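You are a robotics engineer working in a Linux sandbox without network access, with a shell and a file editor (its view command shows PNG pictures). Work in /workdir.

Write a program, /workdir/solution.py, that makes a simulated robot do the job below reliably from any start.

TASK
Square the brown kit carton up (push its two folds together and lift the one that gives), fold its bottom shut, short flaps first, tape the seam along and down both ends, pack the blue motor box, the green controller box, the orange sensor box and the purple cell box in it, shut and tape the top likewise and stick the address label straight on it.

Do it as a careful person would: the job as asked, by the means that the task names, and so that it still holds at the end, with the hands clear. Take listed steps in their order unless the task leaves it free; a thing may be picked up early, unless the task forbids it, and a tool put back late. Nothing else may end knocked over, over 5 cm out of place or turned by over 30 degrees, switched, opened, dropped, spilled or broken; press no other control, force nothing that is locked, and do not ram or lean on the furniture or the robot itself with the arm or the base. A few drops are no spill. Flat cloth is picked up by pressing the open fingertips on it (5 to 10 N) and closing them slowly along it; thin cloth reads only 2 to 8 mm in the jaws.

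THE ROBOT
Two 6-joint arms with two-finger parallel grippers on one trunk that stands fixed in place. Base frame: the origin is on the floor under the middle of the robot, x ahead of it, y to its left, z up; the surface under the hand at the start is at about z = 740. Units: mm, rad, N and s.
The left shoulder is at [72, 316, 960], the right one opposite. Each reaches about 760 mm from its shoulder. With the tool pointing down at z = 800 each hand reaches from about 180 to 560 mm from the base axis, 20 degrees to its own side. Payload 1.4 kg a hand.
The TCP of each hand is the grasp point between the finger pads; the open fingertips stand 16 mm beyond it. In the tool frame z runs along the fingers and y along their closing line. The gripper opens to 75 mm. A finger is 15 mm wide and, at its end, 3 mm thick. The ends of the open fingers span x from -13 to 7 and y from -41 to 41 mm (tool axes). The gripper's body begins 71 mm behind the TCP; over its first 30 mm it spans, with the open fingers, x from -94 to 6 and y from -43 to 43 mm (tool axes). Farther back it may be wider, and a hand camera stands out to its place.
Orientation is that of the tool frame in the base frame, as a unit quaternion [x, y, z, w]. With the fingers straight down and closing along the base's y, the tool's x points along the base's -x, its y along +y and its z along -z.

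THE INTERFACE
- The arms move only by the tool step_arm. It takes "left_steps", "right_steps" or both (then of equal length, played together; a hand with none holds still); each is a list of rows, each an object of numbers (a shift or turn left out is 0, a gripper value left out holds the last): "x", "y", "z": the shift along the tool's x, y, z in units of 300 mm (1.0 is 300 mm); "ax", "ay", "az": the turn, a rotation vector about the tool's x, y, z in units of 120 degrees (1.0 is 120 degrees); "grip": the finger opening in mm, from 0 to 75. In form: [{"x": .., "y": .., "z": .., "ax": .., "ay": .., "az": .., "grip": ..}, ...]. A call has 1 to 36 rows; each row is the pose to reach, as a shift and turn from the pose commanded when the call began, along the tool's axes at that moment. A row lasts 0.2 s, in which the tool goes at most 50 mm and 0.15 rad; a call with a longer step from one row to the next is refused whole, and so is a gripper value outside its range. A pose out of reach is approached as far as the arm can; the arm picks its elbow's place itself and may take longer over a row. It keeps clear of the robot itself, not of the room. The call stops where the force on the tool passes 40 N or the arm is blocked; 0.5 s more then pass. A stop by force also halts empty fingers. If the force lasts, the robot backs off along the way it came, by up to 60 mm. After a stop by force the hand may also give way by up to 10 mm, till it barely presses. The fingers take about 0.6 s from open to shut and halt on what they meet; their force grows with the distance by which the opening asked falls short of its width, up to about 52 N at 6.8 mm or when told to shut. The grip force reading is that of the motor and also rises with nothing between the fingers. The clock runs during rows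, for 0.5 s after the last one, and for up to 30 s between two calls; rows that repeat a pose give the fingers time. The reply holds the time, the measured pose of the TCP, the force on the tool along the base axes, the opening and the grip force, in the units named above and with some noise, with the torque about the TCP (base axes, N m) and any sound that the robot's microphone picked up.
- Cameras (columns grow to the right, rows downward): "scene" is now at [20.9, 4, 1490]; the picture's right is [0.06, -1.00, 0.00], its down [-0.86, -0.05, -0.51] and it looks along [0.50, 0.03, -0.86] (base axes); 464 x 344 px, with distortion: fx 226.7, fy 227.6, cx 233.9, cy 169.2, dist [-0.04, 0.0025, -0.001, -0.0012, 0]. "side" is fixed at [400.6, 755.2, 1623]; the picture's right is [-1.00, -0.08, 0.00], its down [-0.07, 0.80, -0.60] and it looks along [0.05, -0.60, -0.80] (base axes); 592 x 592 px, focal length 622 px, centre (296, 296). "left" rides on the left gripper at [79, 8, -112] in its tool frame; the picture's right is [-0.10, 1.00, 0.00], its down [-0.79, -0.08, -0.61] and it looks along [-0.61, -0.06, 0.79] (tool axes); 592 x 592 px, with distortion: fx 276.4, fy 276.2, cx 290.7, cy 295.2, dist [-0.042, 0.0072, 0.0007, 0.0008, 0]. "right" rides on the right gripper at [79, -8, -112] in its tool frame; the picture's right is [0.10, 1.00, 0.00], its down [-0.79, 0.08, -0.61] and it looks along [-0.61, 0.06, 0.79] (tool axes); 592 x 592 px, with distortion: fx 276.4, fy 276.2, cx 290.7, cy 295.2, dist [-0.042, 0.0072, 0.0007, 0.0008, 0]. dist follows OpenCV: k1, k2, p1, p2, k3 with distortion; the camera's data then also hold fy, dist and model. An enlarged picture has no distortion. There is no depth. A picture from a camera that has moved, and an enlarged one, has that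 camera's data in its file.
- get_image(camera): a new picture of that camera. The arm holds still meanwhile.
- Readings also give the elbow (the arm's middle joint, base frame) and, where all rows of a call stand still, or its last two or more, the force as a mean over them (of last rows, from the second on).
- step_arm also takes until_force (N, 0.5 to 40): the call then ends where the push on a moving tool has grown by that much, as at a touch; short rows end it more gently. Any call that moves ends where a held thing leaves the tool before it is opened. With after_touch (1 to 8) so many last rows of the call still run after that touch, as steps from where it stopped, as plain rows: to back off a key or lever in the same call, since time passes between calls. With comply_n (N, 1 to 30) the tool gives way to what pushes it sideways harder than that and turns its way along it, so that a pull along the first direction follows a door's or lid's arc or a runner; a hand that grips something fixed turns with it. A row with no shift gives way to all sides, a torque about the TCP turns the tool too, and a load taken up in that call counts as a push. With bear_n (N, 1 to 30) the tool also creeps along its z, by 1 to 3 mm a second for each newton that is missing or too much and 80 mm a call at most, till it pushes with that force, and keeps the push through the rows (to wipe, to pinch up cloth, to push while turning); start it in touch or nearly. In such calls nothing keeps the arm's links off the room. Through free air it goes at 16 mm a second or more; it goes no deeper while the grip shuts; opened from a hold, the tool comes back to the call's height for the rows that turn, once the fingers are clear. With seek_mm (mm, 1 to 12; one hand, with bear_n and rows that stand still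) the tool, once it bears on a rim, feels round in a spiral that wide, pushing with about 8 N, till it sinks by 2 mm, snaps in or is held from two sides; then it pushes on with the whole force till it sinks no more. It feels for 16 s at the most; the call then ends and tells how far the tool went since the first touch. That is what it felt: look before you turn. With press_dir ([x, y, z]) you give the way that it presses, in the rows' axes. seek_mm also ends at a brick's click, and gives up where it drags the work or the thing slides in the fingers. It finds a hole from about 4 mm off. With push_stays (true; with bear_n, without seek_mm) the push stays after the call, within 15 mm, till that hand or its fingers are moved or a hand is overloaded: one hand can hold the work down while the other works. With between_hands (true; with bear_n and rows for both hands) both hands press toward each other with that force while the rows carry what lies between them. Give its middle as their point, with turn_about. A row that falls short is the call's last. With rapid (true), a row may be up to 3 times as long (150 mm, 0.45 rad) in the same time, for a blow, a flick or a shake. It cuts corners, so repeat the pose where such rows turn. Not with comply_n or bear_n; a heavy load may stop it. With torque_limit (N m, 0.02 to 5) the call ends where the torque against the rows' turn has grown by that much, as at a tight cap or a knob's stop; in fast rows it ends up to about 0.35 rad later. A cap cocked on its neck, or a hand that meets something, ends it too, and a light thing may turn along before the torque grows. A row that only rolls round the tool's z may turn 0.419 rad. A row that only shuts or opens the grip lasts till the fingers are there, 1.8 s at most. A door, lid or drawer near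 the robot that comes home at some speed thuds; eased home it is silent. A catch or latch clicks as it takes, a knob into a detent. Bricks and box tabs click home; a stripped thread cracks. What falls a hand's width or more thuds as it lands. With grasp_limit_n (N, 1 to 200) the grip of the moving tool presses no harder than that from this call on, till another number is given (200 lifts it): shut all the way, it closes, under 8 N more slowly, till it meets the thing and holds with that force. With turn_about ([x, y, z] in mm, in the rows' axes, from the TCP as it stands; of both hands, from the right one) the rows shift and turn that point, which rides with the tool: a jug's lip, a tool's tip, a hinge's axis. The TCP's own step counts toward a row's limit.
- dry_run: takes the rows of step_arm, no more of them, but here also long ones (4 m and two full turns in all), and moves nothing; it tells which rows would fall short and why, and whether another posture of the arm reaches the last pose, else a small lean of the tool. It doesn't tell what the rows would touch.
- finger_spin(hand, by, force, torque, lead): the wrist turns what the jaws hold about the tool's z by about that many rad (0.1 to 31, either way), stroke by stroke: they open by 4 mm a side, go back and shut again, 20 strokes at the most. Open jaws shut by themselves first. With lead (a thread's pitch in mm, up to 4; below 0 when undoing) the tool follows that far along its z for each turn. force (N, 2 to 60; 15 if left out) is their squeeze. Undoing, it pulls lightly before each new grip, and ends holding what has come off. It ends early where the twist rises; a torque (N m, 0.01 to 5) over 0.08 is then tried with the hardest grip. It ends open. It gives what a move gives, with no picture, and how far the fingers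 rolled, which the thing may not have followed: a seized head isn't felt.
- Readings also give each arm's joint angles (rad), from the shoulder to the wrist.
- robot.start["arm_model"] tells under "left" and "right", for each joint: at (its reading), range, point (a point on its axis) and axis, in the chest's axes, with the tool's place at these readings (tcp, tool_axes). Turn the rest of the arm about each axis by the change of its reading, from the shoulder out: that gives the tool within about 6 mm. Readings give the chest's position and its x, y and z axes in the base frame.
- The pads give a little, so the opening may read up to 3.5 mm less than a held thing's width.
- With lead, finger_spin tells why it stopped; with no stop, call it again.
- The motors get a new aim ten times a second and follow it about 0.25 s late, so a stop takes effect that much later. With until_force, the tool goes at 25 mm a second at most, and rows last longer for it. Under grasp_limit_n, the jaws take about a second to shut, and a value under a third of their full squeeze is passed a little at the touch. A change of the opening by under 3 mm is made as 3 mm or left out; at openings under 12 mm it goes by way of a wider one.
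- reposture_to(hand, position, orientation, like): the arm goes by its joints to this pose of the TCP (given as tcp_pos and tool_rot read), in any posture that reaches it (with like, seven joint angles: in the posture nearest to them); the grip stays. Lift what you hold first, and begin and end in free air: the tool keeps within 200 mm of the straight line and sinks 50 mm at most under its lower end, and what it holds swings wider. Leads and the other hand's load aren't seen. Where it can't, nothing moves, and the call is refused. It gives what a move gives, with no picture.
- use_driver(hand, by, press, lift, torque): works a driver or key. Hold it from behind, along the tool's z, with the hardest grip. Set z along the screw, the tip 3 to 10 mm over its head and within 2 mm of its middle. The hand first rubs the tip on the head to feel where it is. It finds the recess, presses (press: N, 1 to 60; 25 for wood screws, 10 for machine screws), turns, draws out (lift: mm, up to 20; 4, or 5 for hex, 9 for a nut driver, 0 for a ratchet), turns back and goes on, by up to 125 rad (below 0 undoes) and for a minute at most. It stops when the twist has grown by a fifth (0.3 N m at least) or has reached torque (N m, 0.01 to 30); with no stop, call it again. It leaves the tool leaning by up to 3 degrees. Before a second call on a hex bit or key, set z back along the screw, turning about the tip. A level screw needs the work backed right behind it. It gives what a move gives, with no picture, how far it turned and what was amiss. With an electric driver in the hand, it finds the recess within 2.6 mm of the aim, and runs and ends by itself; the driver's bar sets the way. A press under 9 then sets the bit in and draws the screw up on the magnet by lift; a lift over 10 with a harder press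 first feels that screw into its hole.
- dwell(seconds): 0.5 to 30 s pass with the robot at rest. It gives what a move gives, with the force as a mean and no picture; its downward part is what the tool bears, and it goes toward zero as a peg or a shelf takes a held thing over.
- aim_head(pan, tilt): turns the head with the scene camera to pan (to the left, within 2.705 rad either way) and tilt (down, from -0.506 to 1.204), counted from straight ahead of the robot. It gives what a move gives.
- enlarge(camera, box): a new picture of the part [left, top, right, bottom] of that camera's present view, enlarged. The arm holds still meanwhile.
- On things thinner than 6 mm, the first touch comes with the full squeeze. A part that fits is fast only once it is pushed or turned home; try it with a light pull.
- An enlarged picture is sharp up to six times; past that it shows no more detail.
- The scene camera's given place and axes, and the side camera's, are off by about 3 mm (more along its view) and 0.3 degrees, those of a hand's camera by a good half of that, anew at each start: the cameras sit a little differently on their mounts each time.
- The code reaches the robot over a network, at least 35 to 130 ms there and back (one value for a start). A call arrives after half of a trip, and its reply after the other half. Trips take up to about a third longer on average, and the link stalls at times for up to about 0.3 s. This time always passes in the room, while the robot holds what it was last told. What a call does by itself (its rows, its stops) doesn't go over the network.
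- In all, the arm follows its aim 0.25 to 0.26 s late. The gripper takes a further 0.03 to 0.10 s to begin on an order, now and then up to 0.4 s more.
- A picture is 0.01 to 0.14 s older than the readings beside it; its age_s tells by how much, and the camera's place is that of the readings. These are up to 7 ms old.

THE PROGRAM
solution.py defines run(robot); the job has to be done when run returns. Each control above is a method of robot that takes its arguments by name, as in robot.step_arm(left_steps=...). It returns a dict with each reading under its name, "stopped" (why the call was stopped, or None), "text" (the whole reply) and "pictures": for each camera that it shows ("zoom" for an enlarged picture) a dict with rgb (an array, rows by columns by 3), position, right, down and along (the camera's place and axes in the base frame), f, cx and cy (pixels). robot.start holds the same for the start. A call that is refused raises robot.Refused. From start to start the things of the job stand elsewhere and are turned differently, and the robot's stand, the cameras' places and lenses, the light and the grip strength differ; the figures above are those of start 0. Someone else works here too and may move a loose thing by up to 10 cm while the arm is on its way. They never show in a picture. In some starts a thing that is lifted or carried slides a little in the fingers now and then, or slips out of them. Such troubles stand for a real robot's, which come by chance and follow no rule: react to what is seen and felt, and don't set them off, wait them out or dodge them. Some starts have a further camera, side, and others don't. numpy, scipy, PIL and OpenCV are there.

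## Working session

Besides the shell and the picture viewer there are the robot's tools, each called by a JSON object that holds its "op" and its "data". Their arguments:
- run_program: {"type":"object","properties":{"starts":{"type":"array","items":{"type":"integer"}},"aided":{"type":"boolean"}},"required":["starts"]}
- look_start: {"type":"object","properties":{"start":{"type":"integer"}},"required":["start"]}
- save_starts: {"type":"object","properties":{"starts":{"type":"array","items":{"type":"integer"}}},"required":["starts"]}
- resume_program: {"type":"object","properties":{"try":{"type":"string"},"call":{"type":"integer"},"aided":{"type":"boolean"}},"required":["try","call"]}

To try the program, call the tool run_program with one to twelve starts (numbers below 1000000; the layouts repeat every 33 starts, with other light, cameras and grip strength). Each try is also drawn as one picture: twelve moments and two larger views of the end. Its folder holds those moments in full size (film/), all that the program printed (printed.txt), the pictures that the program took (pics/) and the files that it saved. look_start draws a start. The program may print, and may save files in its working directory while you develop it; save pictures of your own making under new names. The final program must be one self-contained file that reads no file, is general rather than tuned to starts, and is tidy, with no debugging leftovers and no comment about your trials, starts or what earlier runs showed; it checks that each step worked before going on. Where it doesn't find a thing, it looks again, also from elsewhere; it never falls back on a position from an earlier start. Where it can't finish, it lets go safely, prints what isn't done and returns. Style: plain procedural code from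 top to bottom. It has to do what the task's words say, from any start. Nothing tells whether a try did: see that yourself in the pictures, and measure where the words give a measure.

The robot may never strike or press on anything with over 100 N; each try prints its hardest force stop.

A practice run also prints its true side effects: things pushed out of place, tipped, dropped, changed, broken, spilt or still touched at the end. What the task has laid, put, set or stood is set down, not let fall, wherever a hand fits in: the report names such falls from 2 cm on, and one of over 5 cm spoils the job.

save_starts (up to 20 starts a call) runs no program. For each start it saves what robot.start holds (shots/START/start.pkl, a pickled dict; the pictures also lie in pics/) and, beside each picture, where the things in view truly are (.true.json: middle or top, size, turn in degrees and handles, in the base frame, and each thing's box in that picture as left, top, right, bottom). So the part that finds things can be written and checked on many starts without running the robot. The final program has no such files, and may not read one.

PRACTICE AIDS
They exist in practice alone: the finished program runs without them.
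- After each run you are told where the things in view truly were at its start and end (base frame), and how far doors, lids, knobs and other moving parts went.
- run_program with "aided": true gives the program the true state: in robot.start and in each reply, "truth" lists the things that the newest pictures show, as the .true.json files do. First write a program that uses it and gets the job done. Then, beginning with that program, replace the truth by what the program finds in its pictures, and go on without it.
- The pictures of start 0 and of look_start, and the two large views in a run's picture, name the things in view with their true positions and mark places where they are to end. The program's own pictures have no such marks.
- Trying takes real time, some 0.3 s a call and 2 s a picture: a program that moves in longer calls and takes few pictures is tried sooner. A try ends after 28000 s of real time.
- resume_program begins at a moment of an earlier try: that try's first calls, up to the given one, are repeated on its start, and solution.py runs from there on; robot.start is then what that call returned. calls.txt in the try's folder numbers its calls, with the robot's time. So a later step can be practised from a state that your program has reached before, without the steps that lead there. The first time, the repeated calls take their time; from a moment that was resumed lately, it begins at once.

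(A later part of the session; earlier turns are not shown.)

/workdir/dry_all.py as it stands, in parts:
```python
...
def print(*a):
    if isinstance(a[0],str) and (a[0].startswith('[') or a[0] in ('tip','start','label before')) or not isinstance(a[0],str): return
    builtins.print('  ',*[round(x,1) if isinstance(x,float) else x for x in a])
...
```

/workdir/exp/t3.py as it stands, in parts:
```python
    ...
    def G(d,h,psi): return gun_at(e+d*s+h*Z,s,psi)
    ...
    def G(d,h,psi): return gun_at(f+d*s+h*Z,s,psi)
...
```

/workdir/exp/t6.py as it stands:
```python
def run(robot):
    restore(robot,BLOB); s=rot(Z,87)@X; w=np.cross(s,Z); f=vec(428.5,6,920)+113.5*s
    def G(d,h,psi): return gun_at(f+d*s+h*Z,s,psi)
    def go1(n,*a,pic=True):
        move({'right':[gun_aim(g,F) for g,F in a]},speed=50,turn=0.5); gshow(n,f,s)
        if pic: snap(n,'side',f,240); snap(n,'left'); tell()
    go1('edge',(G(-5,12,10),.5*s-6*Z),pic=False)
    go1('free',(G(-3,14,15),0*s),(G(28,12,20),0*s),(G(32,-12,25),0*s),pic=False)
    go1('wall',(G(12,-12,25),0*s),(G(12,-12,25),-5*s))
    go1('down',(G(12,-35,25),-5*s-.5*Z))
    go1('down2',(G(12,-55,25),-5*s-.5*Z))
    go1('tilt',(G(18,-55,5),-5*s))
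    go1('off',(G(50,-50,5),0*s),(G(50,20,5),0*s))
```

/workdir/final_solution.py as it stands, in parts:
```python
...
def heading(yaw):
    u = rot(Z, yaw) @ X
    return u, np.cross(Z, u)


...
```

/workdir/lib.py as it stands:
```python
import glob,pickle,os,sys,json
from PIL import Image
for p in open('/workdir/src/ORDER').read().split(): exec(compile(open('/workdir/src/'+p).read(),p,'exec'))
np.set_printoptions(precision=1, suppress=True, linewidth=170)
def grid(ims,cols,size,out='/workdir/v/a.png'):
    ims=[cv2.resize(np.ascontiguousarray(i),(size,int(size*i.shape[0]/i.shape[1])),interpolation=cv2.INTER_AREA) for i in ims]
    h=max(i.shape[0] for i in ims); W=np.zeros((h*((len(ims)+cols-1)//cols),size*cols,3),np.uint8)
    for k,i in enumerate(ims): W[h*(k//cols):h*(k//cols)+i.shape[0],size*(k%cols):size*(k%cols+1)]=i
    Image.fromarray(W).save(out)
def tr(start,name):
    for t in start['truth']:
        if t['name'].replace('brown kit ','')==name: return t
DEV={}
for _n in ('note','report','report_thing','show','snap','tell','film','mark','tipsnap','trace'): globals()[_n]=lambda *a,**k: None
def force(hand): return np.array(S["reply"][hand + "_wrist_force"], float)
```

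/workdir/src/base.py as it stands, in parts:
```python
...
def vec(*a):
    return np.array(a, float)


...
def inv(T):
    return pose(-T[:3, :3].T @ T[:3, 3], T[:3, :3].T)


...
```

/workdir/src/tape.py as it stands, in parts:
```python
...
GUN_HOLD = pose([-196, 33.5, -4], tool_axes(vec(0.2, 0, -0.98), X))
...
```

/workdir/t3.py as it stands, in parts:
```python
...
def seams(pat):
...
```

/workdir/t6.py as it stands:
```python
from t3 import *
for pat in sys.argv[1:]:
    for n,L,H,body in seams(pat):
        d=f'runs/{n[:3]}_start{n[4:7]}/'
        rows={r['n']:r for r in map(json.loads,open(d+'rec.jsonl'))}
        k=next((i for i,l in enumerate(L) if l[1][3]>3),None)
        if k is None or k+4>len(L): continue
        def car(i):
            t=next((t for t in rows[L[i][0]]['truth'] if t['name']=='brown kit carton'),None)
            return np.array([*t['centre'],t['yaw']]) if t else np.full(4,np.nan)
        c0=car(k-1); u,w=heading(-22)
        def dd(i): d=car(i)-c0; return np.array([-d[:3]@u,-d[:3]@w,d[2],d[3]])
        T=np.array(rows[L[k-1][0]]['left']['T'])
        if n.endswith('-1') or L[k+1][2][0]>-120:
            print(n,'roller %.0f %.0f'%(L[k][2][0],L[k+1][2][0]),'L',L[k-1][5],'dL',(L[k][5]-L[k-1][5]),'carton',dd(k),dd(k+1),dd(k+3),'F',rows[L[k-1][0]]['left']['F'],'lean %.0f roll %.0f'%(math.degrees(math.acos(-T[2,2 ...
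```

```bash
cd /workdir && cat t3.py; python3 t6.py 099 | cut -c1-200; python3 - <<'E'
import json
r=[json.loads(l) for l in open('runs/099_start307/rec.jsonl')]
x=[a for a in r if a['n']==177][0]
print(x.keys()); print(x['right']); 
for t in x['truth']: print(t)
E
```

```text
from lib import *
import re
def seams(pat):
    for d in sorted(glob.glob(f'runs/{pat}_start*')):
        if not os.path.exists(d+'/out.txt'): continue
        txt=open(d+'/out.txt').read()
        for m in re.finditer(r'mark long(-?1) call (\d+)',txt):
            s=re.search(r'\[(\d+)\] SEEN (upright|bottom up)|I have to stop',txt[m.end():])
            body=txt[m.end():m.end()+s.start()] if s else txt[m.end():]
            L=re.findall(r'\[(\d+)\] \[([^\]]*)\] at \[([^\]]*)\] lean (\S+) .*?F \[([^\]]*)\] L \[([^\]]*)\] apart \S+ (.*)',body)
            L=[(int(n),np.array(a.split(),float),np.array(b.split(),float),float(ln),np.array(F.split(),float),np.array(c.split(),float),re.findall('rip|snap',h)) for n,a,b,ln,F,c,h in L]
            H=[np.array(v.split(),float) for v in re.findall(r'in hand \[([^\]]*)\]',body)]
            yield d[5:8]+'_'+d[-3:]+'_'+m.group(1).rjust(2),L,H,body
if __name__=='__main__':
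  for pat in sys.argv[1:]:
    for n,L,H,body in seams(pat):
        e=next((i for i,l in enumerate(L) if l[1][3]<-3),None)
        if e is None: print(n,'-'); continue
        t=max(i for i,l in enumerate(L) if l[1][4]<-3)
        early=[(l[1][0],l[1][1]) for l in L if 'snap' in l[6] and not(l[1][3]<-3 and l[1][2]<46)]
        cut=next((l[3] for l in L if 'snap' in l[6] and l[1][3]<-3 and l[1][2]<46),None)
        print(n,'top',L[t][2],'off',L[e-1][2][[0,2]],''.join(w[0] for l in L[t+1:e] for w in l[6]).ljust(2),'wall',L[e][2][[0,2]],L[e][3],'hand',(H[-2]-H[0]) if len(H)>2 else '','cut',cut,'STOP'*('STOPPED' in body),'EARLY %s'%np.array(early) if early else '')
099_297_-1 roller -125 -123 L [56.6 27.3  1.5] dL [-1.5 -1.6  1.4] carton [0. 0. 0. 0.] [0. 0. 0. 0.] [0. 0. 0. 0.] F [0.8, 0.1, 20.3] lean 70 roll -13
099_299_-1 roller -125 -124 L [51.6 25.1  1.5] dL [-1.1 -1.5  0.8] carton [0. 0. 0. 0.] [0. 0. 0. 0.] [0. 0. 0. 0.] F [-1.0, 0.0, 18.7] lean 70 roll -12
099_301_-1 roller -126 -125 L [50.9 23.4 -0. ] dL [-1.3 -0.8  2. ] carton [0. 0. 0. 0.] [0. 0. 0. 0.] [-0.6 -1.3  0.   0. ] F [-0.8, -0.1, 20.7] lean 70 roll -12
099_303_-1 roller -129 -128 L [61.2 27.3  3.6] dL [-0.7 -2.   0. ] carton [0. 0. 0. 0.] [0. 0. 0. 0.] [0. 0. 0. 0.] F [1.1, -0.5, 18.7] lean 71 roll -15
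099_306_-1 roller -128 -126 L [50.4 24.8  4.3] dL [-1.9 -1.1 -0.4] carton [-0.6 -1.3  0.   0. ] [-0.6 -1.3  0.   0. ] [-0.2 -2.2  0.   0. ] F [-0.6, 0.1, 17.4] lean 70 roll -12
099_307_-1 roller -114 -114 L [50.1 24.8  0.5] dL [-22.   -8.9   1.6] carton [ 9.1 -3.9  0.   1. ] [ 9.1 -3.9  0.   1. ] [ 9.1 -3.9  0.   1. ] F [-0.6, 0.6, 19.2] lean 70 roll -11
099_308_-1 roller -126 -124 L [54.6 26.1 -0.1] dL [-1.3 -1.5  1.4] carton [0. 0. 0. 0.] [0. 0. 0. 0.] [0. 0. 0. 0.] F [-0.4, -0.2, 19.8] lean 70 roll -13
099_320_-1 roller -123 -122 L [55.6 24.   1.5] dL [-0.8 -0.6  0.9] carton [ 0.4 -0.9  0.   0. ] [ 0.4 -0.9  0.   0. ] [ 0.4 -0.9  0.   0. ] F [1.6, -0.6, 19.7] lean 70 roll -14
099_321_-1 roller -126 -125 L [57.2 27.1  2.1] dL [-1.5 -2.1  1.3] carton [0. 0. 0. 0.] [0. 0. 0. 0.] [0. 0. 0. 0.] F [0.6, 0.6, 20.1] lean 70 roll -14
099_324_-1 roller -125 -124 L [52.8 26.4  2.1] dL [-0.7 -2.  -0.2] carton [0. 0. 0. 0.] [0. 0. 0. 0.] [0. 0. 0. 0.] F [-0.7, 1.0, 18.5] lean 70 roll -13
099_326_-1 roller -124 -123 L [51.8 26.   2. ] dL [-1.2 -1.6  2.6] carton [0. 0. 0. 0.] [0. 0. 0. 0.] [0. 0. 0. 0.] F [-1.4, 1.1, 20.7] lean 70 roll -12
dict_keys(['n', 't', 'stop', 'truth', 'left', 'right'])
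{'aim': [[-0.15123132149419072, -0.9274723846575454, 0.34194160772969145, 504.09214572699], [-0.3219681992124864, 0.37327380326061493, 0.8700592775755133, -33.994206515915394], [-0.9345937973766942, 0.021485890649474593, -0.3550673040537658, 1063.0415957070672], [0.0, 0.0, 0.0, 1.0]], 'T': [[0.04985817501555986, -0.9239948548216592, 0.37914070033065406, 512.4434629205211], [-0.240549379270801, 0.35732860181004805, 0.9024700917265394, -27.706829904382836], [-0.9693555377241881, -0.13619757190044574, -0.20445063680965328, 1129.7219611805294], [0.0, 0.0, 0.0, 1.0]], 'F': [0.5, 0.3, 4.6], 'M': [-0.07, 0.22, 0.03], 'w': 21.9}
{'name': 'brown kit carton', 'centre': [394.0, -60.0, 866.0], 'size': [220.0, 101.0, 4.0], 'yaw': -20.0, 'tilt': 90, 'foot_top_z': [816.0, 917.0]}
{'name': 'blue motor box', 'centre': [249.0, 274.0, 762.0], 'size': [50.0, 75.0, 28.0], 'yaw': 93.0, 'tilt': 0, 'foot_top_z': [748.0, 776.0]}
{'name': 'brown kit carton inside', 'top': [421.0, 12.0, 911.0], 'size': [208.0, 138.0], 'yaw': -20.0}
{'name': 'green controller box', 'centre': [252.0, 374.0, 759.0], 'size': [54.0, 85.0, 22.0], 'yaw': 86.0, 'tilt': 0, 'foot_top_z': [748.0, 770.0]}
{'name': 'orange sensor box', 'centre': [357.0, 274.0, 760.0], 'size': [45.0, 60.0, 24.0], 'yaw': 84.0, 'tilt': 0, 'foot_top_z': [748.0, 772.0]}
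{'name': 'purple cell box', 'centre': [359.0, 374.0, 759.0], 'size': [40.0, 62.0, 22.0], 'yaw': 95.0, 'tilt': 0, 'foot_top_z': [748.0, 770.0]}
{'name': 'address label', 'centre': [460.0, -459.0, 815.0], 'size': [76.0, 114.0, 0.0], 'yaw': -88.0, 'tilt': 0, 'foot_top_z': [814.0, 816.0]}
{'name': 'brown kit carton left bottom flap', 'centre': [354.0, 35.0, 910.0], 'handles': [[391.0, 46.0, 907.0]], 'moves': 'turns', 'axis': [0.39, 0.92, 0.0], 'pivot': [319.0, 50.0, 913.0], 'now': 95.2, 'shut_open': [90.0, 0.0]}
{'name': 'brown kit carton front bottom flap', 'centre': [407.0, -24.0, 917.0], 'handles': [[384.0, 16.0, 917.0]], 'moves': 'turns', 'axis': [-0.94, 0.35, 0.0], 'pivot': [394.0, -60.0, 917.0], 'now': 90.5, 'shut_open': [90.0, 0.0]}
{'name': 'brown kit carton back bottom flap', 'centre': [440.0, 46.0, 917.0], 'handles': [[463.0, 6.0, 917.0]], 'moves': 'turns', 'axis': [0.94, -0.35, 0.0], 'pivot': [453.0, 82.0, 917.0], 'now': 89.7, 'shut_open': [90.0, 0.0]}
{'name': 'red tape gun', 'centre': [529.0, -47.0, 1078.0], 'size': [307.0, 125.0, 58.0], 'yaw': -15.0, 'tilt': 91, 'foot_top_z': [917.0, 1239.0], 'handles': [[500.0, -37.0, 1168.0]]}
{'name': 'brown kit carton left wall', 'centre': [319.0, 50.0, 866.0], 'moves': 'turns', 'axis': [0.0, 0.0, 1.0], 'pivot': [350.0, 119.0, 866.0], 'now': 87.4, 'shut_open': [90.0, 0.0]}
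{'name': 'brown kit carton back wall', 'centre': [453.0, 82.0, 866.0], 'moves': 'turns', 'axis': [0.0, 0.0, 1.0], 'pivot': [556.0, 42.0, 866.0], 'now': 92.6, 'shut_open': [90.0, 0.0]}
{'name': 'brown kit carton right bottom flap', 'centre': [494.0, -13.0, 909.0], 'handles': [[457.0, -24.0, 905.0]], 'moves': 'turns', 'axis': [-0.39, -0.92, 0.0], 'pivot': [529.0, -28.0, 913.0], 'now': 96.8, 'shut_open': [90.0, 0.0]}
{'name': 'brown kit carton right wall', 'centre': [529.0, -27.0, 866.0], 'moves': 'turns', 'axis': [0.0, 0.0, 1.0], 'pivot': [498.0, -96.0, 866.0], 'now': 87.4, 'shut_open': [90.0, 0.0]}
{'name': 'brown kit carton left top flap', 'centre': [320.0, 50.0, 782.0], 'handles': [[320.0, 50.0, 752.0]], 'moves': 'turns', 'axis': [-0.39, -0.92, 0.0], 'pivot': [319.0, 50.0, 820.0], 'now': 1.0, 'shut_open': [90.0, 0.0]}
```

```bash
cd /workdir && cat > t7.py <<'E'
from t3 import *
def true_roller(r):
    T=np.array(r['right']['T']); tr={t['name'].replace('brown kit carton','c'):t for t in r['truth']}
    if 'red tape gun' not in tr or 'c' not in tr: return None
    g=tr['red tape gun']; G=T@inv(GUN_HOLD); R=G[:3,:3]
    c,h=np.array(g['centre']),np.array(g['handles'][0])
    # correct R so that centre->handle agrees
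    a=R@vec(-93,-17.5,0); b=h-c
    dR=Rotation.align_vectors([b],[a])[0].as_matrix()
    p=c-R@vec(-141.5,51,0)
    p2=c-dR@R@vec(-141.5,51,0)
    piv=[np.array(tr[k]['pivot']) for k in ('c left wall','c back wall') if k in tr]
    cc=tr['c']; 
    if 'c back wall' not in tr: return None
    f,bk=np.array(cc['centre']),np.array(tr['c back wall']['centre'])
    mid=(f+bk)/2; u,w=heading(cc['yaw'] if abs(cc['yaw'])<90 else cc['yaw']-180*np.sign(cc['yaw']))
    top=max(cc['foot_top_z'])+2
    return np.array([-(p-mid)@u,-(p-mid)@w,p[2]-top]),np.array([-(p2-mid)@u,-(p2-mid)@w,p2[2]-top])
if __name__=='__main__':
  for pat in sys.argv[2:]:
    for n,L,H,body in seams(pat):
        if not re.search(sys.argv[1],n): continue
        d=f'runs/{n[:3]}_start{n[4:7]}/'
        rows={r['n']:r for r in map(json.loads,open(d+'rec.jsonl'))}
        print(n)
        for l in L:
            t=true_roller(rows[l[0]])
            print('  ',l[0],l[1],l[2].round(),t and t[0].round(),t and t[1].round(),l[6])
E
python3 t7.py '307_-1|326_-1|297_-1' 099
```

```text
099_297_-1
   174 [-139.5  -58.     3.     0.     0. ] [-139.    1.  -58.] [-141.   -2.  -53.] [-141.   -5.  -53.] []
   175 [-125.5  -58.     3.     6.     0. ] [-125.   -0.  -59.] [-126.   -2.  -57.] [-125.   -4.  -56.] []
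   176 [-125.5  -18.     3.     6.     0.8] [-123.    5.  -26.] [-125.    4.  -23.] [-126.    2.  -23.] ['rip']
   177 [-99.5  20.   10.    0.8   0. ] [-86.  -3.  22.] [-89.  -6.  26.] [-90.  -9.  26.] []
   178 [-99.5  20.   10.    0.8   0. ] [-95.  -1.  21.] [-97.  -5.  25.] [-99.  -7.  25.] []
   179 [-99.5  12.   10.    0.8  -8. ] [-90.   5.  10.] [-91.   1.  12.] [-92.  -1.  12.] ['rip']
   180 [-30.   12.   10.    0.8  -8. ] [-40.   1.  10.] [-41.  -2.  11.] [-40.  -4.  12.] ['rip']
   181 [-30.   12.   10.    0.8  -8. ] [-38.   1.  10.] [-39.  -2.  11.] [-39.  -3.  12.] []
   185 [-30.   12.   10.    0.8  -8. ] [-31.  -0.  10.] [-33.  -2.  12.] [-32.  -3.  12.] []
   186 [88.5 12.  30.   0.8 -7. ] [91. -3. 10.] [93. -7. 11.] [93. -9. 11.] ['rip', 'rip', 'rip']
   187 [139.5 -22.   47.    0.   -0.5] [140.  -3. -19.] [145.  -8. -17.] [143. -10. -16.] []
   188 [125.5 -22.   47.   -6.    0. ] [122.  -2. -17.] [128.  -6. -16.] [127. -10. -16.] ['rip']
   189 [125.5 -58.   47.   -6.   -0.8] [122.  -3. -53.] [128.  -6. -53.] [127. -10. -53.] ['rip']
   191 [125.5 -58.   41.   -5.    0. ] [123.  -2. -57.] [129.  -6. -55.] [128.  -9. -54.] ['snap']
   192 [165.5  45.   28.    0.    0. ] [164.  -5.  42.] [171. -11.  46.] [170. -14.  46.] []
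099_307_-1
   169 [-139.5  -58.     3.     0.     0. ] [-139.    1.  -59.] [-138.    9.  -55.] [-140.    7.  -55.] []
   170 [-125.5  -58.     3.     6.     0. ] [-114.    1.  -57.] [-123.   17.  -55.] [-125.   14.  -56.] []
   171 [-125.5  -18.     3.     6.     0.8] [-114.    2.  -23.] [-122.   18.  -19.] [-122.   13.  -20.] ['rip']
   172 [-99.5  20.   10.    0.8   0. ] [-89.  -1.  22.] [-89.  12.  26.] [-92.   8.  25.] []
   173 [-99.5  20.   10.    0.8   0. ] [-96.  -1.  21.] [-96.  13.  25.] [-97.   9.  25.] []
   177 [-99.5  12.   10.    0.8  -8. ] [-88.   4.  11.] [-88.  19.  12.] [-89.  16.  12.] []
   178 [-99.5  12.   10.    0.8  -8. ] [-89.   5.  11.] [-87.  18.  12.] [-88.  14.  12.] []
   179 [-30.   12.   10.    0.8  -8. ] [-47.   5.  11.] [-47.  18.  11.] [-48.  16.  11.] []
   180 [-30.   12.   10.    0.8  -8. ] [-34.  -0.  11.] [-35.  13.  12.] [-36.  10.  12.] ['snap', 'rip']
   184 [-30.   12.   10.    0.8  -8. ] [-30.  -1.  11.] [-30.  12.  12.] [-30.   9.  12.] ['rip']
   185 [88.5 12.  30.   0.8 -7. ] [95. -1. 11.] [96.  7. 11.] [94.  5. 12.] ['rip', 'rip']
   186 [139.5 -22.   47.    0.   -0.5] [141. -10. -13.] [145.  -5. -12.] [145.  -8. -12.] ['rip']
   187 [139.5 -22.   47.    0.   -0.5] [140.  -5. -19.] [144.  -0. -17.] [141.  -4. -16.] []
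   188 [125.5 -22.   47.   -6.    0. ] [121.   1. -19.] [127.   7. -18.] [128.   3. -18.] ['rip']
   189 [125.5 -58.   47.   -6.   -0.8] [121.   6. -57.] [127.  10. -57.] [126.   7. -57.] ['rip']
   191 [125.5 -58.   41.   -5.    0. ] [120.   3. -61.] [127.   7. -59.] [129.   4. -60.] ['snap']
   192 [165.5  45.   28.    0.    0. ] [165.  -5.  47.] [172.  -1.  49.] [173.  -5.  49.] []
099_326_-1
   194 [-139.5  -58.     3.     0.     0. ] [-143.    1.  -60.] [-146.    1.  -59.] [-145.    0.  -59.] []
   195 [-125.5  -58.     3.     6.     0. ] [-124.   -2.  -55.] [-127.    0.  -56.] [-127.   -1.  -56.] []
   196 [-125.5  -18.     3.     6.     0.8] [-123.    0.  -22.] [-126.    2.  -22.] [-126.    0.  -22.] ['rip']
   197 [-99.5  20.   10.    0.8   0. ] [-90.  -2.  21.] [-95.  -2.  23.] [-96.  -3.  22.] ['rip']
   198 [-99.5  20.   10.    0.8   0. ] [-95.   0.  20.] [-98.  -1.  22.] [-99.  -3.  22.] []
   199 [-99.5  12.   10.    0.8  -8. ] [-90.   2.  12.] [-93.   2.  11.] [-92.   2.  11.] ['rip']
   200 [-30.   12.   10.    0.8  -8. ] [-31.   2.  12.] [-35.   3.  11.] [-35.   2.  11.] ['rip']
   204 [-30.   12.   10.    0.8  -8. ] [-30.   2.  12.] [-33.   4.  11.] [-33.   3.  11.] []
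   205 [88.5 12.  30.   0.8 -7. ] [84.  4. 11.] [82.  5. 11.] [82.  3. 11.] ['rip', 'rip', 'rip']
   206 [139.5 -22.   47.    0.   -0.5] [137.   2. -20.] [137.   4. -21.] [139.   1. -22.] []
   207 [125.5 -22.   47.   -6.    0. ] [124.  -0. -18.] [125.   1. -19.] [127.  -1. -19.] ['snap', 'rip']
   208 [125.5 -58.   47.   -6.   -0.8] [124.   2. -58.] [125.   4. -58.] [127.   0. -59.] ['rip']
   210 [125.5 -58.   41.   -5.    0. ] [124.   1. -60.] [125.   2. -60.] [128.  -1. -62.] ['snap']
   211 [165.5  45.   28.    0.    0. ] [164.  -5.  48.] [166.  -5.  47.] [171.  -8.  47.] []
```

```bash
cd /workdir && cat > t8.py <<'E'
from t7 import *
out=[]
for pat in sys.argv[1:]:
    for n,L,H,body in seams(pat):
        d=f'runs/{n[:3]}_start{n[4:7]}/'
        if not os.path.exists(d+'rec.jsonl') or not L: continue
        rows={r['n']:r for r in map(json.loads,open(d+'rec.jsonl'))}
        def pick(f):
            c=[l for l in L if f(l)]
            if not c: return '   -   '
            l=c[-1]; t=true_roller(rows[l[0]]) if rows[l[0]].get('truth') else None
            if not t: return '   ?   '
            t=(t[0]+t[1])/2
            return '%4.0f/%3.0f (%3.0f)'%(t[0],t[1],l[2][1])
        print(n,pick(lambda l:l[1][0]<-135),'|',pick(lambda l:l[1][3]>3 and l[1][1]>-30),'|',pick(lambda l:l[1][4]<-3 and l[1][0]<-50),'|',pick(lambda l:l[1][0]==-30),'|',pick(lambda l:l[1][4]<-3),'|',pick(lambda l:l[1][3]==-6 and l[1][1]>-30),'|',pick(lambda l:l[1][3]==-6 and l[1][1]<-30))
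E
python3 t8.py 099 091 093 094; ls runs/099_start307/pics | head -100 | tr '\n' ' '
```

```text
099_297_-1 -141/ -4 (  1) | -125/  3 (  5) |  -92/ -0 (  5) |  -33/ -2 ( -0) |   93/ -8 ( -3) |  127/ -8 ( -2) |  128/ -8 ( -3)
099_297_ 1 -138/ -1 (  0) | -124/  1 (  2) |  -91/  5 (  6) |    ?    |    ?    |  126/  4 (  2) |  126/  8 (  4)
099_299_-1 -137/  3 (  3) | -125/  4 (  3) |  -89/  4 (  5) |  -33/  1 ( -2) |   95/ -2 ( -4) |  127/ -3 ( -3) |  128/ -0 (  0)
099_301_-1 -138/  2 (  2) | -124/  4 (  4) |  -92/  1 (  2) |  -31/ -0 ( -1) |   92/ -6 ( -4) |  128/ -6 ( -3) |  127/ -7 ( -3)
099_301_ 1 -136/  5 (  3) | -126/  2 (  0) |  -91/  3 (  2) |    ?    |    ?    |    ?    |    ?   
099_303_-1 -133/  5 (  0) | -124/ 11 (  6) |  -88/  6 (  2) |  -30/  4 ( -0) |   97/  1 ( -2) |  128/  2 ( -0) |  127/  2 (  1)
099_303_ 1 -137/  3 (  0) | -126/  4 (  1) |  -87/  6 (  5) |    ?    |    ?    |  127/  1 (  1) |  127/  5 (  4)
099_306_-1 -139/  3 (  0) | -124/ 10 (  5) |  -89/  8 (  2) |  -26/  7 ( -0) |   96/  5 ( -2) |  127/  4 ( -2) |  126/  6 ( -0)
099_307_-1 -139/  8 (  1) | -122/ 15 (  2) |  -88/ 16 (  5) |  -30/ 10 ( -1) |   95/  6 ( -1) |  128/  5 (  1) |  127/  8 (  6)
099_307_ 1 -141/  7 (  1) | -125/  5 ( -1) |  -88/  8 (  3) |    ?    |    ?    |  126/  7 (  3) |  126/  9 (  6)
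099_308_-1 -138/ -5 (  1) | -124/ -1 (  4) |  -87/ -1 (  6) |  -30/ -1 (  1) |   97/ -3 ( -0) |  128/ -8 ( -1) |  128/ -6 (  1)
099_308_ 1 -140/  1 (  1) | -124/  3 (  1) |  -87/  7 (  5) |    ?    |    ?    |  128/  1 (  0) |  126/  3 (  3)
099_320_-1 -138/  5 (  0) | -125/  9 (  4) |  -92/  8 (  4) |  -35/  5 ( -1) |   89/  3 (  0) |  127/ -1 ( -1) |  128/  0 (  2)
099_320_ 1 -142/  7 (  1) | -125/  6 ( -1) |  -91/  9 (  2) |    ?    |    ?    |  127/ -2 (  0) |  127/  2 (  4)
099_321_-1 -139/  4 (  1) | -124/  7 (  5) |  -89/  6 (  5) |  -28/  2 ( -1) |   93/ -1 ( -1) |  128/ -2 (  1) |  129/  2 (  2)
099_321_ 1 -141/  4 ( -1) | -125/  5 (  1) |  -88/  9 (  4) |    ?    |    ?    |  128/  3 ( -0) |  127/  6 (  3)
099_324_-1 -139/ -3 (  1) | -125/  0 (  4) |  -85/ -1 (  5) |  -29/ -3 ( -2) |   92/ -2 ( -1) |  126/ -6 ( -3) |  128/ -3 ( -1)
099_324_ 1 -138/  1 ( -0) | -125/  4 ( -0) |  -88/  8 (  4) |    ?    |    ?    |  127/ -1 ( -4) |  127/  1 ( -2)
099_326_-1 -145/  1 (  1) | -126/  1 (  0) |  -92/  2 (  2) |  -33/  3 (  2) |   82/  4 (  4) |  126/  0 ( -0) |  126/  2 (  2)
099_326_ 1 -143/  3 (  0) | -126/  3 ( -1) |  -93/  5 (  2) |  -33/  6 (  0) |   84/  9 (  5) |  126/  5 (  3) |  125/  8 (  5)
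091_198_-1 -140/  2 (  1) | -124/  6 (  2) |  -91/ 10 (  7) |  -35/  6 (  2) |   92/  2 (  1) |  127/ -3 ( -2) |  126/ -1 ( -0)
091_198_ 1 -147/ 26 ( -0) | -126/ 28 ( -0) |  -94/ 34 (  6) |   -4/ 26 ( -6) |  134/ 71 ( 44) |  129/ 31 ( -0) |  129/ 32 (  3)
091_204_-1 -138/ -1 (  2) | -125/  3 (  5) |  -89/  1 (  5) |  -26/ -1 (  1) |  102/ -5 ( -2) |  128/ -6 ( -1) |  127/ -5 (  0)
091_204_ 1 -139/  6 (  2) | -126/  5 (  1) |  -92/  8 (  3) |    ?    |    ?    |    ?    |    ?   
091_209_-1 -167/ 18 ( -4) | -123/ 24 (  3) | -122/ 43 ( 22) | -108/121 ( 42) |  -46/130 ( 33) |  -70/125 ( 36) |  -66/119 ( 37)
091_212_-1 -141/ -4 ( -0) | -125/  8 (  3) | -102/  8 (  4) |  -46/  2 ( -0) |   85/ -3 (  0) |  126/-12 ( -7) |  126/-10 ( -5)
091_212_ 1 -141/ -2 ( -0) | -126/ -1 (  2) |  -88/  2 (  5) |    ?    |    ?    |    ?    |    ?   
091_215_-1 -134/ -0 (  1) | -125/  8 (  6) |  -88/  8 (  6) |  -32/  3 (  1) |   99/ -1 ( -0) |  126/ -4 ( -2) |  127/ -3 (  1)
091_215_ 1 -136/ -2 ( -0) | -126/  1 (  1) |  -90/  7 (  8) |    ?    |    ?    |    ?    |    ?   
091_216_-1 -146/  1 (  1) | -125/ 13 (  3) |  -97/ 11 (  3) |  -39/  8 (  2) |   84/  2 (  3) |  124/ -8 ( -3) |  125/ -4 ( -1)
091_216_ 1 -143/  3 (  1) | -126/  4 (  1) |  -89/  4 (  2) |    ?    |    ?    |  124/  1 (  2) |  125/  5 (  5)
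091_220_-1 -146/ -3 (  2) | -124/ 10 (  4) | -100/  8 (  5) |  -44/ -2 ( -2) |   88/-15 ( -6) |  127/-21 ( -7) |  127/-20 ( -6)
091_220_ 1 -146/ -6 ( -0) | -125/ -3 (  2) |  -93/ -1 (  4) |    ?    |    ?    |    ?    |    ?   
091_225_-1 -141/  2 (  2) | -123/ 13 (  4) | -103/ 11 (  5) |  -44/  4 ( -2) |   87/ -5 ( -4) |  127/-11 ( -9) |  126/-10 ( -7)
091_225_ 1 -140/ -2 ( -1) | -125/  2 (  2) |  -89/  5 (  5) |    ?    |    ?    |  127/  2 (  2) |  126/  4 (  4)
091_226_-1 -144/  4 ( -0) | -124/  9 (  3) |  -88/ 13 (  5) |  -32/  7 ( -2) |   97/  4 ( -3) |  127/  1 ( -1) |  128/  3 (  2)
091_226_ 1 -142/  7 ( -0) | -125/  7 ( -1) |  -91/ 12 (  4) |    ?    |    ?    |    ?    |    ?   
091_230_-1 -136/ 10 (  2) | -123/ 13 (  2) |  -85/ 15 (  6) |  -25/ 10 ( -0) |  104/  6 ( -1) |  127/  9 (  6) |  128/ 10 (  7)
091_230_ 1 -140/  7 (  1) | -125/  5 ( -1) |  -86/ 10 (  6) |    ?    |    ?    |  126/  9 (  4) |  127/ 10 (  6)
093_232_-1 -142/  7 (  1) | -125/ 11 (  3) |  -91/ 11 (  4) |  -34/ 10 (  3) |   84/  9 (  4) |  128/  5 (  0) |  127/  5 (  2)
093_232_ 1 -142/  3 (  0) | -126/  4 ( -1) |  -92/  6 (  2) |    ?    |    ?    |  126/  4 (  1) |  126/  8 (  4)
093_233_-1 -138/  1 (  2) | -125/  6 (  4) |  -90/  5 (  4) |  -35/  6 (  3) |   87/  4 (  2) |  127/ -4 ( -2) |  126/ -4 ( -2)
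093_233_ 1 -139/  3 ( -1) | -124/  5 (  1) |  -90/  8 (  4) |    ?    |    ?    |  127/  5 (  1) |  126/  9 (  4)
093_234_-1 -182/ 11 ( -6) | -123/ 23 (  5) |    -    |    -    |    -    |    -    |    -   
093_234_-1 -139/  8 ( -0) | -123/ 14 (  5) |  -91/ 13 (  4) |  -26/  9 (  4) |   95/  5 (  1) |  127/  4 (  2) |  128/  4 (  3)
093_234_ 1 -141/  9 (  1) | -124/  8 (  0) |  -92/ 13 (  4) |    ?    |    ?    |  128/  3 (  0) |  126/  5 (  2)
093_235_-1 -137/  3 (  2) | -124/ 10 (  5) |  -89/ 10 (  5) |  -29/  6 ( -0) |   94/  2 ( -1) |  127/  1 (  1) |  127/  2 (  2)
093_238_-1 -138/  3 (  0) | -124/  8 (  4) |  -88/  7 (  4) |  -31/  2 ( -2) |   94/  1 ( -1) |  128/ -2 ( -3) |  129/  2 (  1)
093_238_ 1 -140/  0 ( -2) | -125/  6 (  2) |  -90/  9 (  8) |  -33/  6 (  0) |   96/  4 ( -3) |  128/  6 (  0) |  126/  8 (  2)
093_239_-1 -140/  0 (  2) | -124/ 13 (  4) |  -84/ 11 (  5) |  -28/  5 ( -5) |   94/ -2 ( -6) |  125/ -4 ( -2) |  125/ -2 (  0)
093_239_ 1 -143/ -1 (  0) | -126/  0 (  0) |  -89/  2 (  5) |  -27/ -3 ( -2) |   97/ -7 ( -4) |  128/ -8 ( -1) |  127/ -5 (  1)
093_240_-1 -137/  5 (  1) | -126/ 16 (  4) |  -92/ 14 (  4) |  -34/ 13 (  1) |   86/  6 ( -1) |  125/  1 ( -3) |  126/  2 ( -2)
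093_240_ 1 -133/  4 (  2) | -127/  5 (  5) |  -95/  7 (  3) |    ?    |    ?    |    ?    |    ?   
093_243_-1 -138/ -8 (  1) | -125/ -2 (  6) |  -85/ -6 (  4) |  -29/ -7 ( -2) |   99/ -9 ( -2) |  126/-10 ( -3) |  125/ -7 ( -1)
093_243_ 1 -138/  3 (  1) | -125/  3 (  1) |  -91/  5 (  3) |    ?    |    ?    |  126/ -2 (  1) |  127/  1 (  3)
094_277_-1 -142/  7 ( -0) | -124/ 12 (  3) |  -90/ 12 (  5) |  -32/  8 ( -4) |   95/  7 ( -2) |  128/  6 ( -0) |  127/  7 (  1)
094_277_ 1 -139/  7 (  1) | -125/  8 ( -0) |  -89/ 12 (  6) |    ?    |    ?    |  127/  9 ( -1) |  127/ 11 (  2)
094_279_-1 -142/  3 ( -1) | -125/  7 (  2) |  -87/  6 (  5) |  -25/  8 (  5) |   91/  5 (  5) |  127/ -0 (  2) |  128/  3 (  4)
094_279_ 1 -144/ -0 ( -2) | -125/  3 ( -2) |  -86/  7 (  6) |    ?    |    ?    |  127/  3 (  7) |  127/  6 (  9)
094_280_-1 -140/ -0 (  1) | -123/  2 (  1) |  -83/  3 (  4) |  -28/  1 ( -1) |   93/ -1 ( -3) |  127/  3 (  2) |  127/  5 (  4)
094_280_ 1 -140/ -2 ( -0) | -123/ -2 ( -2) |  -82/  2 (  2) |    ?    |    ?    |  125/  4 (  6) |  126/  6 (  8)
094_283_-1 -141/  5 (  4) | -125/  6 (  4) |  -87/  6 (  4) |  -23/ -0 ( -3) |   97/ -5 ( -4) |  126/ -5 ( -1) |  126/ -2 (  1)
094_283_ 1 -139/  4 (  0) | -126/  5 ( -0) |  -88/ 10 (  5) |    ?    |    ?    |    ?    |    ?   
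094_285_-1 -137/ -3 (  2) | -125/  1 (  3) |  -88/  7 (  1) |  -27/  5 ( -0) |   93/  1 ( -3) |  126/ -2 ( -1) |  126/  0 (  2)
094_285_ 1 -139/  6 (  3) | -126/  4 (  1) |  -94/  5 (  1) |    ?    |    ?    |    ?    |    ?   
094_287_-1 -190/ 11 ( -7) | -124/ 24 (  5) |    -    |    -    |    -    |    -    |    -   
094_288_-1 -137/  7 (  1) | -123/ 22 (  5) |  -92/ 16 (  2) |  -11/ 11 (  1) |   99/ -3 ( -6) |  127/ -0 (  1) |  128/  2 (  2)
094_289_-1 -137/  7 (  2) | -124/ 13 (  0) |  -84/ 15 (  6) |  -27/  8 ( -3) |   94/  2 ( -4) |  127/  4 (  2) |  127/  6 (  4)
094_289_ 1 -136/  5 (  2) | -125/  3 ( -2) |  -87/  9 (  4) |    ?    |    ?    |  126/  8 (  4) |  127/  8 (  5)
094_290_-1 -138/  2 ( -0) | -124/  8 (  4) |  -90/  6 (  3) |  -35/  3 (  1) |   88/  0 (  2) |  126/ -3 (  0) |  127/ -1 (  4)
094_290_ 1 -137/  1 (  1) | -124/  1 (  1) |  -90/  4 (  3) |    ?    |    ?    |  125/  3 (  3) |  126/  6 (  6)
094_293_-1 -209/ 23 ( -3) | -125/ 32 (  3) |    -    |    -    |    -    |    -    |    -   
094_294_-1 -143/  8 (  2) | -124/ 15 (  4) |  -95/ 14 (  2) |  -39/ 12 (  1) |   84/ 10 (  3) |  126/ -0 ( -2) |  127/ -0 ( -2)
094_294_ 1 -142/  3 ( -1) | -125/  6 (  1) |  -96/  5 ( -2) |    ?    |    ?    |    ?    |    ?   
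094_295_-1 -146/  4 ( -2) | -124/ 15 (  5) |  -92/ 14 (  5) |  -37/ 10 (  2) |   86/ 10 (  6) |  127/  2 (  2) |  128/  2 (  3)
094_295_ 1 -142/  3 (  0) | -126/  4 ( -0) |  -90/  7 (  3) |    ?    |    ?    |  126/  7 (  2) |  126/ 11 (  5)
000_left.json 000_left.png 000_right.json 000_right.png 000_scene.json 000_scene.png 000_side.json 000_side.png 004_scene.json 004_scene.png 005_zoom.json 005_zoom.png 009_left.json 009_left.png 010_right.json 010_right.png 013_left.json 013_left.png 014_right.json 014_right.png 017_left.json 017_left.png 018_right.json 018_right.png 022_left.json 022_left.png 023_right.json 023_right.png 027_left.json 027_left.png 028_right.json 028_right.png 033_zoom.json 033_zoom.png 034_zoom.json 034_zoom.png 036_zoom.json 036_zoom.png 037_zoom.json 037_zoom.png 040_zoom.json 040_zoom.png 041_zoom.json 041_zoom.png 043_zoom.json 043_zoom.png 044_zoom.json 044_zoom.png 046_zoom.json 046_zoom.png 047_zoom.json 047_zoom.png 049_zoom.json 049_zoom.png 050_zoom.json 050_zoom.png 051_scene.json 051_scene.png 053_right.json 053_right.png 065_right.json 065_right.png 068_zoom.json 068_zoom.png 070_zoom.json 070_zoom.png 074_side.json 074_side.png 075_zoom.json 075_zoom.png 085_zoom.json 085_zoom.png 087_zoom.json 087_zoom.png 102_zoom.json 102_zoom.png 110_zoom.json 110_zoom.png 114_zoom.json 114_zoom.png 119_zoom.json 119_zoom.png 121_zoom.json 121_zoom.png 123_zoom.json 123_zoom.png 127_zoom.json 127_zoom.png 130_zoom.json 130_zoom.png 145_zoom.json 145_zoom.png 150_zoom.json 150_zoom.png 151_zoom.json 151_zoom.png 154_zoom.json 154_zoom.png 165_zoom.json 165_zoom.png 
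```

View /workdir/runs/105_start326/pics/226_right.png

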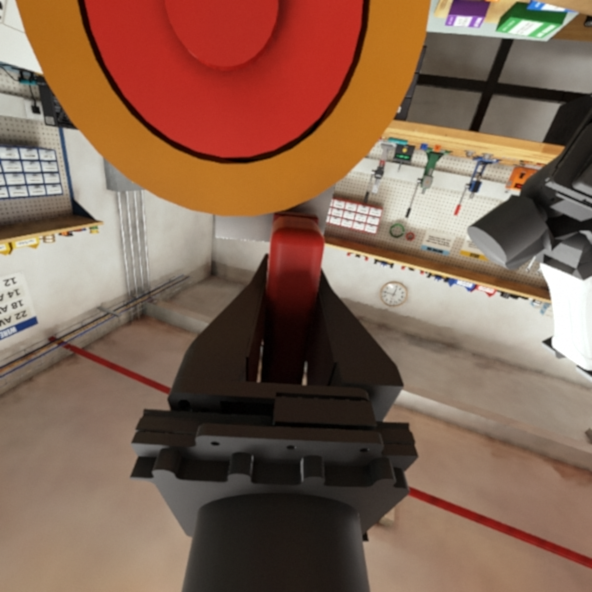

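```bash
cd /workdir && python3 t3.py 099 091 093 094 | grep EARLY | cut -c1-200; grep -n "SEEN\|mark" runs/099_start307/out.txt | sed -n 20,45p | cut -c1-200; sed -n 1,200p src/carton.py
```

```text
099_307_-1 top [94.8 -0.9 10.8] off [140.4 -18.7] r  wall [120.8 -18.6] 48.0 hand [ 2.   1.8 -2.8] cut 42.0 STOP EARLY [[-30.  12.]]
099_307_ 1 top [85.1  0.6 13.7] off [137.4 -21.8]    wall [119.6 -19.3] 48.0 hand [ 2.2 -0.5 -4.5] cut 42.0  EARLY [[165.5  45. ]]
099_326_-1 top [83.5  3.7 11.3] off [137.  -20.2]    wall [123.6 -17.7] 47.0 hand [ 2.1  1.7 -1. ] cut 42.0  EARLY [[125.5 -22. ]]
099_326_ 1 top [84.5  5.3 13.3] off [135.7 -22.3]    wall [122.4 -21.2] 48.0 hand [ 1.4  2.4 -3.3] cut 42.0  EARLY [[125.5 -22. ]]
091_198_ 1 top [133.1  44.  -41.7] off [132.8 -16.2]    wall [124.  -20.3] 48.0 hand  cut None  EARLY [[93.5 12. ]]
091_204_ 1 top [97.  -4.2 14.1] off [140.4 -25.2]    wall [123.1 -20.5] 48.0 hand  cut 42.0  EARLY [[165.5  45. ]]
091_225_-1 top [101.7  -4.4   9.2] off [140.3 -17.6]    wall [136.6 -20. ] 46.0 hand  cut 40.0  EARLY [[125.5 -58. ]]
093_232_ 1 top [82.5  3.3 13.9] off [138.  -22.7]    wall [121.4 -20. ] 48.0 hand [ 3.   1.  -7.1] cut 42.0  EARLY [[125.5 -22. ]
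093_240_-1 top [88.2 -1.1 12.3] off [139.6 -20. ]    wall [124.2 -17.1] 47.0 hand [ 2.1 -2.3 -3.5] cut 41.0  EARLY [[-30.  12.]]
093_240_ 1 top [90.5 -2.4 14.1] off [138.2 -19.7]    wall [113.8 -15.2] 49.0 hand [ 2.3 -0.3 -2.3] cut None STOP EARLY [[-125.5  -49. ]
094_280_ 1 top [87.2 -4.5 17.5] off [140.5 -22.5] r  wall [116.5 -20.7] 49.0 hand [ 2.   0.2 -4.2] cut 40.0  EARLY [[125.5 -49. ]]
094_285_ 1 top [88.2 -2.8 16.1] off [143.2 -21.2]    wall [122.2 -20.6] 48.0 hand [ 1.1  1.3 -4.2] cut 42.0 STOP EARLY [[125.5 -49. ]
094_288_-1 top [96.3 -6.4  9.9] off [132.6 -16.8] r  wall [120.  -19.1] 48.0 hand [-0.5  5.5 -1.6] cut 38.0  EARLY [[-30.  12.]]
094_289_ 1 top [83.6 -1.4 15.6] off [140. -22.]    wall [118.8 -20.6] 48.0 hand [ 1.5  0.3 -3.8] cut 43.0  EARLY [[125.5 -49. ]
094_294_-1 top [85.6  3.2 10.5] off [140.9 -19. ]    wall [125.3 -16.8] 47.0 hand [0.5 1.3 0. ] cut 42.0  EARLY [[-30.  12.]]
094_294_ 1 top [81.2  2.3 12.9] off [136.8 -25.3]    wall [122.5 -20.4] 48.0 hand [ 1.5  1.  -1.6] cut 42.0 STOP EARLY [[125.5 -22. ]
71:[139] SEEN bottom up [432.2   1.  -21.7  87.1] share 0.78 
86:== mark long-1 call 155 t 230.1
87:[158] SEEN gun [ 235.3 -535.5   50. ] ([236.0, -536.0, 769.0], 49.0, 0)
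118:[205] SEEN bottom up [423.8   7.4 -19.8  87. ] share 0.83 
119:== mark step3 call 205 t 310.9
132:[219] SEEN on end [439.8 -18.9   0.1  89.3] share 0.76 
133:== mark on_end call 219 t 335.8
145:[233] SEEN upright [422.4   0.1   1.1  89.5] share 0.87 
146:== mark upright call 233 t 361.0
147:== mark step4 call 233 t 361.0
153:[244] SEEN upright [ 397.7   -1.  -105.    88.5] share 0.97 
155:[246] SEEN blue [248.8 270.7   2.6] ([249.0, 274.0, 762.0], 93.0, 0)
165:== mark blue call 263 t 409.6
166:[265] SEEN upright [ 397.7   -0.8 -105.1   88.1] share 0.98 
168:[267] SEEN green [254.3 371.6  -3.7] ([252.0, 374.0, 759.0], 86.0, 0)
178:== mark green call 283 t 441.1
179:[285] SEEN upright [ 397.7   -0.7 -105.2   87.9] share 0.98 
181:[287] SEEN orange [356.1 271.  174. ] ([357.0, 274.0, 760.0], 84.0, 0)
191:== mark orange call 303 t 474.3
192:[305] SEEN upright [ 395.     0.1 -105.5   87.7] share 0.98 
194:[307] SEEN purple [362.3 370.4   4.1] ([359.0, 374.0, 759.0], 95.0, 0)
204:== mark purple call 324 t 507.4
205:[326] SEEN upright [ 393.3    1.6 -105.2   87.5] share 0.98 
206:== mark step5 call 326 t 513.5
218:[346] SEEN upright [ 392.9    3.2 -106.    87.2] share 1.00 
220:== mark short1 call 347 t 550.6


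# ---------------------------------------------------------------- finding the squared carton

STANCES = {"lying": rot(X, 0), "bottom up": rot(X, -90), "bottom away": rot(X, 180), "upright": rot(X, 90), "on end": rot(Y, -90) @ rot(X, -90)}
SHORT_FLAPS, LONG_FLAPS = ("left", "right"), ("front", "back")
BOTTOM, TOP = -1, 1
HALF = vec(LONG / 2 + CARD, SHORT / 2 + CARD)


def carton_pose(stance, x):
    """The pose of the carton's middle from its x, y, turn and the angle between its walls."""
    lying = CARD + SHORT / 2 * math.sin(math.radians(x[3]))
    height = {"bottom up": HIGH_WALL / 2 + 77, "upright": (HIGH_WALL + CARD) / 2, "on end": HALF[0]}.get(stance, lying)
    return pose([x[0], x[1], TABLE + height], rot(Z, x[2]) @ STANCES[stance])


def mouth(stance, x):
    """The middle of the carton's upper opening, the way along its seam (to the right or ahead) and the way across it."""
    return carton_pose(stance, x)[:3, 3] + HIGH_WALL / 2 * Z, *heading(x[2])


def heading(yaw):
    u = rot(Z, yaw) @ X
    return u, np.cross(Z, u)


def tube(stance, x, flaps=None):
    a = math.radians(x[3])
    foot = pose([-SHORT / 2 * math.cos(a), 0, -CARD - SHORT / 2 * math.sin(a)])
    return panels(carton_pose(stance, x) @ foot, x[3], S["flaps"] if flaps is None else flaps)


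def carton_is(stance, x):
    S["carton"] = stance, np.array(x, float)
    S["things"]["carton"] = list(tube(stance, x).values())


def carton_toward(yaw):
    """The carton's numbers, counted from whichever of its two ends points nearer to a way."""
    stance, x = S["carton"]
    carton_is(stance, x - vec(0, 0, 180 * round((x[2] - yaw) / 180), 0))
    return S["carton"][1]


def carton_room(stance, x, flaps=None):
    """How near the carton would be to the other things, and to slipping off the table."""
    spots = np.array([[a, b, 0] for a in np.linspace(-1, 1, 5) for b in (-1, 1)])
    points = np.vstack([at(T, spots * half) for T, half in tube(stance, x, flaps).values()])
    free = distance(np.pad(points, ((0, 0), (0, 1))), blocks_but(("table", "carton")))
    return min(free, x[0] - S["edge"] - 45 - 45 * abs(math.sin(math.radians(x[2]))))


def silhouette(pic, blocks, scale):
    mask = np.zeros([n // scale for n in pic["rgb"].shape[:2]], np.uint8)
    for px in project(pic, pic["C"], np.array([at(T, CORNERS * half) for T, half in blocks]).reshape(-1, 8, 3)):
        cv2.fillConvexPoly(mask, cv2.convexHull(np.int32(((px + 0.5) / scale - 0.5) * 8)), 1, shift=3)
    return mask > 0


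def climb(score, x, steps, rounds=4):
    """Climbs to the best score near x with ever finer steps."""
    x, best = np.array(x, float), score(x)
    for size in 0.5 ** np.arange(rounds):
        for _ in range(12):
            before = best
            for d in np.diag(steps)[np.flatnonzero(steps)] * size:
                for trial in (x + d, x - d):
                    value = score(trial)
                    if value > best:
                        x, best = trial, value
                        break
            if best == before:
                break
    return x, best


def match_carton(pic, stance, flaps, x, widely):
    """The carton's numbers that fit a picture's brown best, and the share of its outline that is seen there."""
    h, w = pic["rgb"].shape[:2]
    floor = pose([S["edge"] - 145, 0, TABLE]), vec(150, 700, 0)
    wood = silhouette(pic, [floor] + [(T, half + (15, 15, 0)) for T, half in S["things"]["board"] + S["things"]["easel"]], 1)
    brown = np.clip((brownness(pic) - 0.05) / 0.015, -1, np.where(wood, 0.15, 1)) * ~pic["hidden"]
    brown = cv2.resize(brown, (w // 2, h // 2), interpolation=cv2.INTER_AREA)

    def blocks(x):
        return list(tube(stance, x, flaps).values())

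    def score(x):
        return brown[silhouette(pic, blocks(x), 2)].sum() if 1 < x[3] < 136 else -1e9

    starts = [np.array(x, float)]
    if widely:
        starts += [x + vec(a, b, c, 0) for a in (-70, 70) for b in (-70, 70) for c in (-40, 0, 40)]
    if widely and not flaps:
        starts += [vec(*s[:3], angle) for s in starts[:1] + starts[2::3] for angle in (4, 40)]
    x = max((climb(score, s, (16, 16, 8, 0 if flaps else 12), 3) for s in starts), key=lambda c: c[1])[0]
    x, [(good, count)] = fit([pic], lambda x: ([pic["C"]], blocks(x)), x, (10, 10, 5, 1 if flaps else 8), (8, 5, 3, 3), near=2.3)
    return x, good / max(1, count)


def carton_picture(span):
    pic = picture("scene", vec(*S["carton"][1][:2], TABLE + 110) + CORNERS * (span - 40, span, 110))
    note("carton", (pic, *S["carton"], dict(S["flaps"])))
    return pic


def find_carton(stances=(), folds=()):
    """Looks for the carton with the hands out of the way; it may also have one of some other stances, or its flaps folded otherwise."""
    travel(PARK)
    stance, x = S["carton"]
    shapes = [(stance, S["flaps"])] + [(other, S["flaps"]) for other in stances] + [(stance, {**S["flaps"], **fold}) for fold in folds]
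    for tilt, span in ((None, 230), (0.95, 400), (1.15, 400)):
        if tilt:
            call("aim_head", pan=0.0, tilt=tilt)
            picture("scene")
        pic = carton_picture(span)
        found = [(*match_carton(pic, *shape, x, span > 230), *shape) for shape in shapes if shape[0] == stance]
        if max(f[1] for f in found) < 0.75:
            found += [(*match_carton(pic, *shape, x, True), *shape) for shape in shapes]
        seen, share, standing, flaps = max(found, key=lambda f: f[1] - 0.002 * abs(f[0][2] - x[2]) + 0.02 * (f[3] is S["flaps"]))
        report(standing, seen, share)
        if share > 0.6:
            S["flaps"], S["carton picture"] = flaps, pic
            return carton_is(standing, seen)
    raise Trouble("I can't find the carton")


def folded(walls, end, angle):
    return {(wall, end): angle for wall in walls}


def carton_stayed(within=6.0):
    """Looks past the hands whether the carton's outline is still where it was when it was found; if not, finds it anew."""
    (stance, x), old = S["carton"], S["carton picture"]

    def outline_in(pic):
        seen, [(good, count)] = fit([pic], lambda x: ([pic["C"]], list(tube(stance, x).values())), x, (6, 6, 3, 0.5), (10, 6, 3, 3), near=2.3)
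        return seen, (good + 1) / (count + 1)

    seen, share = outline_in(carton_picture(230))
    was, usual = outline_in(dict(old, hidden=old["hidden"] | behind_arms(old)))
    print(f"[{DEV['n']}] stayed {seen-x} {share:.2f} was {was-x} {usual:.2f}")
    if share >= min(0.6, 0.7 * usual) and min(np.abs((seen - at_first) * (1, 1, 2, 0)).max() for at_first in (x, was)) < within:
        return True
    find_carton()
    return False


def easiest(choices, ease, enough=10.0):
    """The first of some choices that is easy enough, or else the easiest."""
    best = -math.inf, None
    for choice in choices:
        best = max(best, (ease(choice), choice), key=lambda b: b[0])
        if best[0] >= enough:
            break
    return best


def ease_of(keys, opening, but=("carton",), pressed=None):
    """How much room the hands' poses leave, in mm, to the other things and, also as commanded when pressing, to the ends of their reach."""
    reach = 120 * min(reach_margin(h, poses + (pressed or {}).get(h, [])) for h, poses in keys.items())
    if reach < 3:
        return reach - 50
    return min(reach, *(room(h, poses, opening, but) for h, poses in keys.items()))


def by_hand(steps):
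    return {h: [step[h] for step in steps] for h in steps[0]}


def together(steps, **options):
    return move(by_hand(steps), **options)


def back_off(hands=HANDS):
    """Takes the hands off whatever they press on, back along the fingers and up."""
    now = {h: where(h) for h in hands}
    move(now, speed=120)
    for h, T in now.items():
        away = [shifted(T, d) for d in (45 * Z - 35 * T[:3, 2], 25 * Z - 25 * T[:3, 2], 30 * Z, -30 * T[:3, 2], 0 * Z)]
        now[h] = easiest(away, lambda T: reach_margin(h, [T]), 0.02)[1]
    move(now, speed=120)
```

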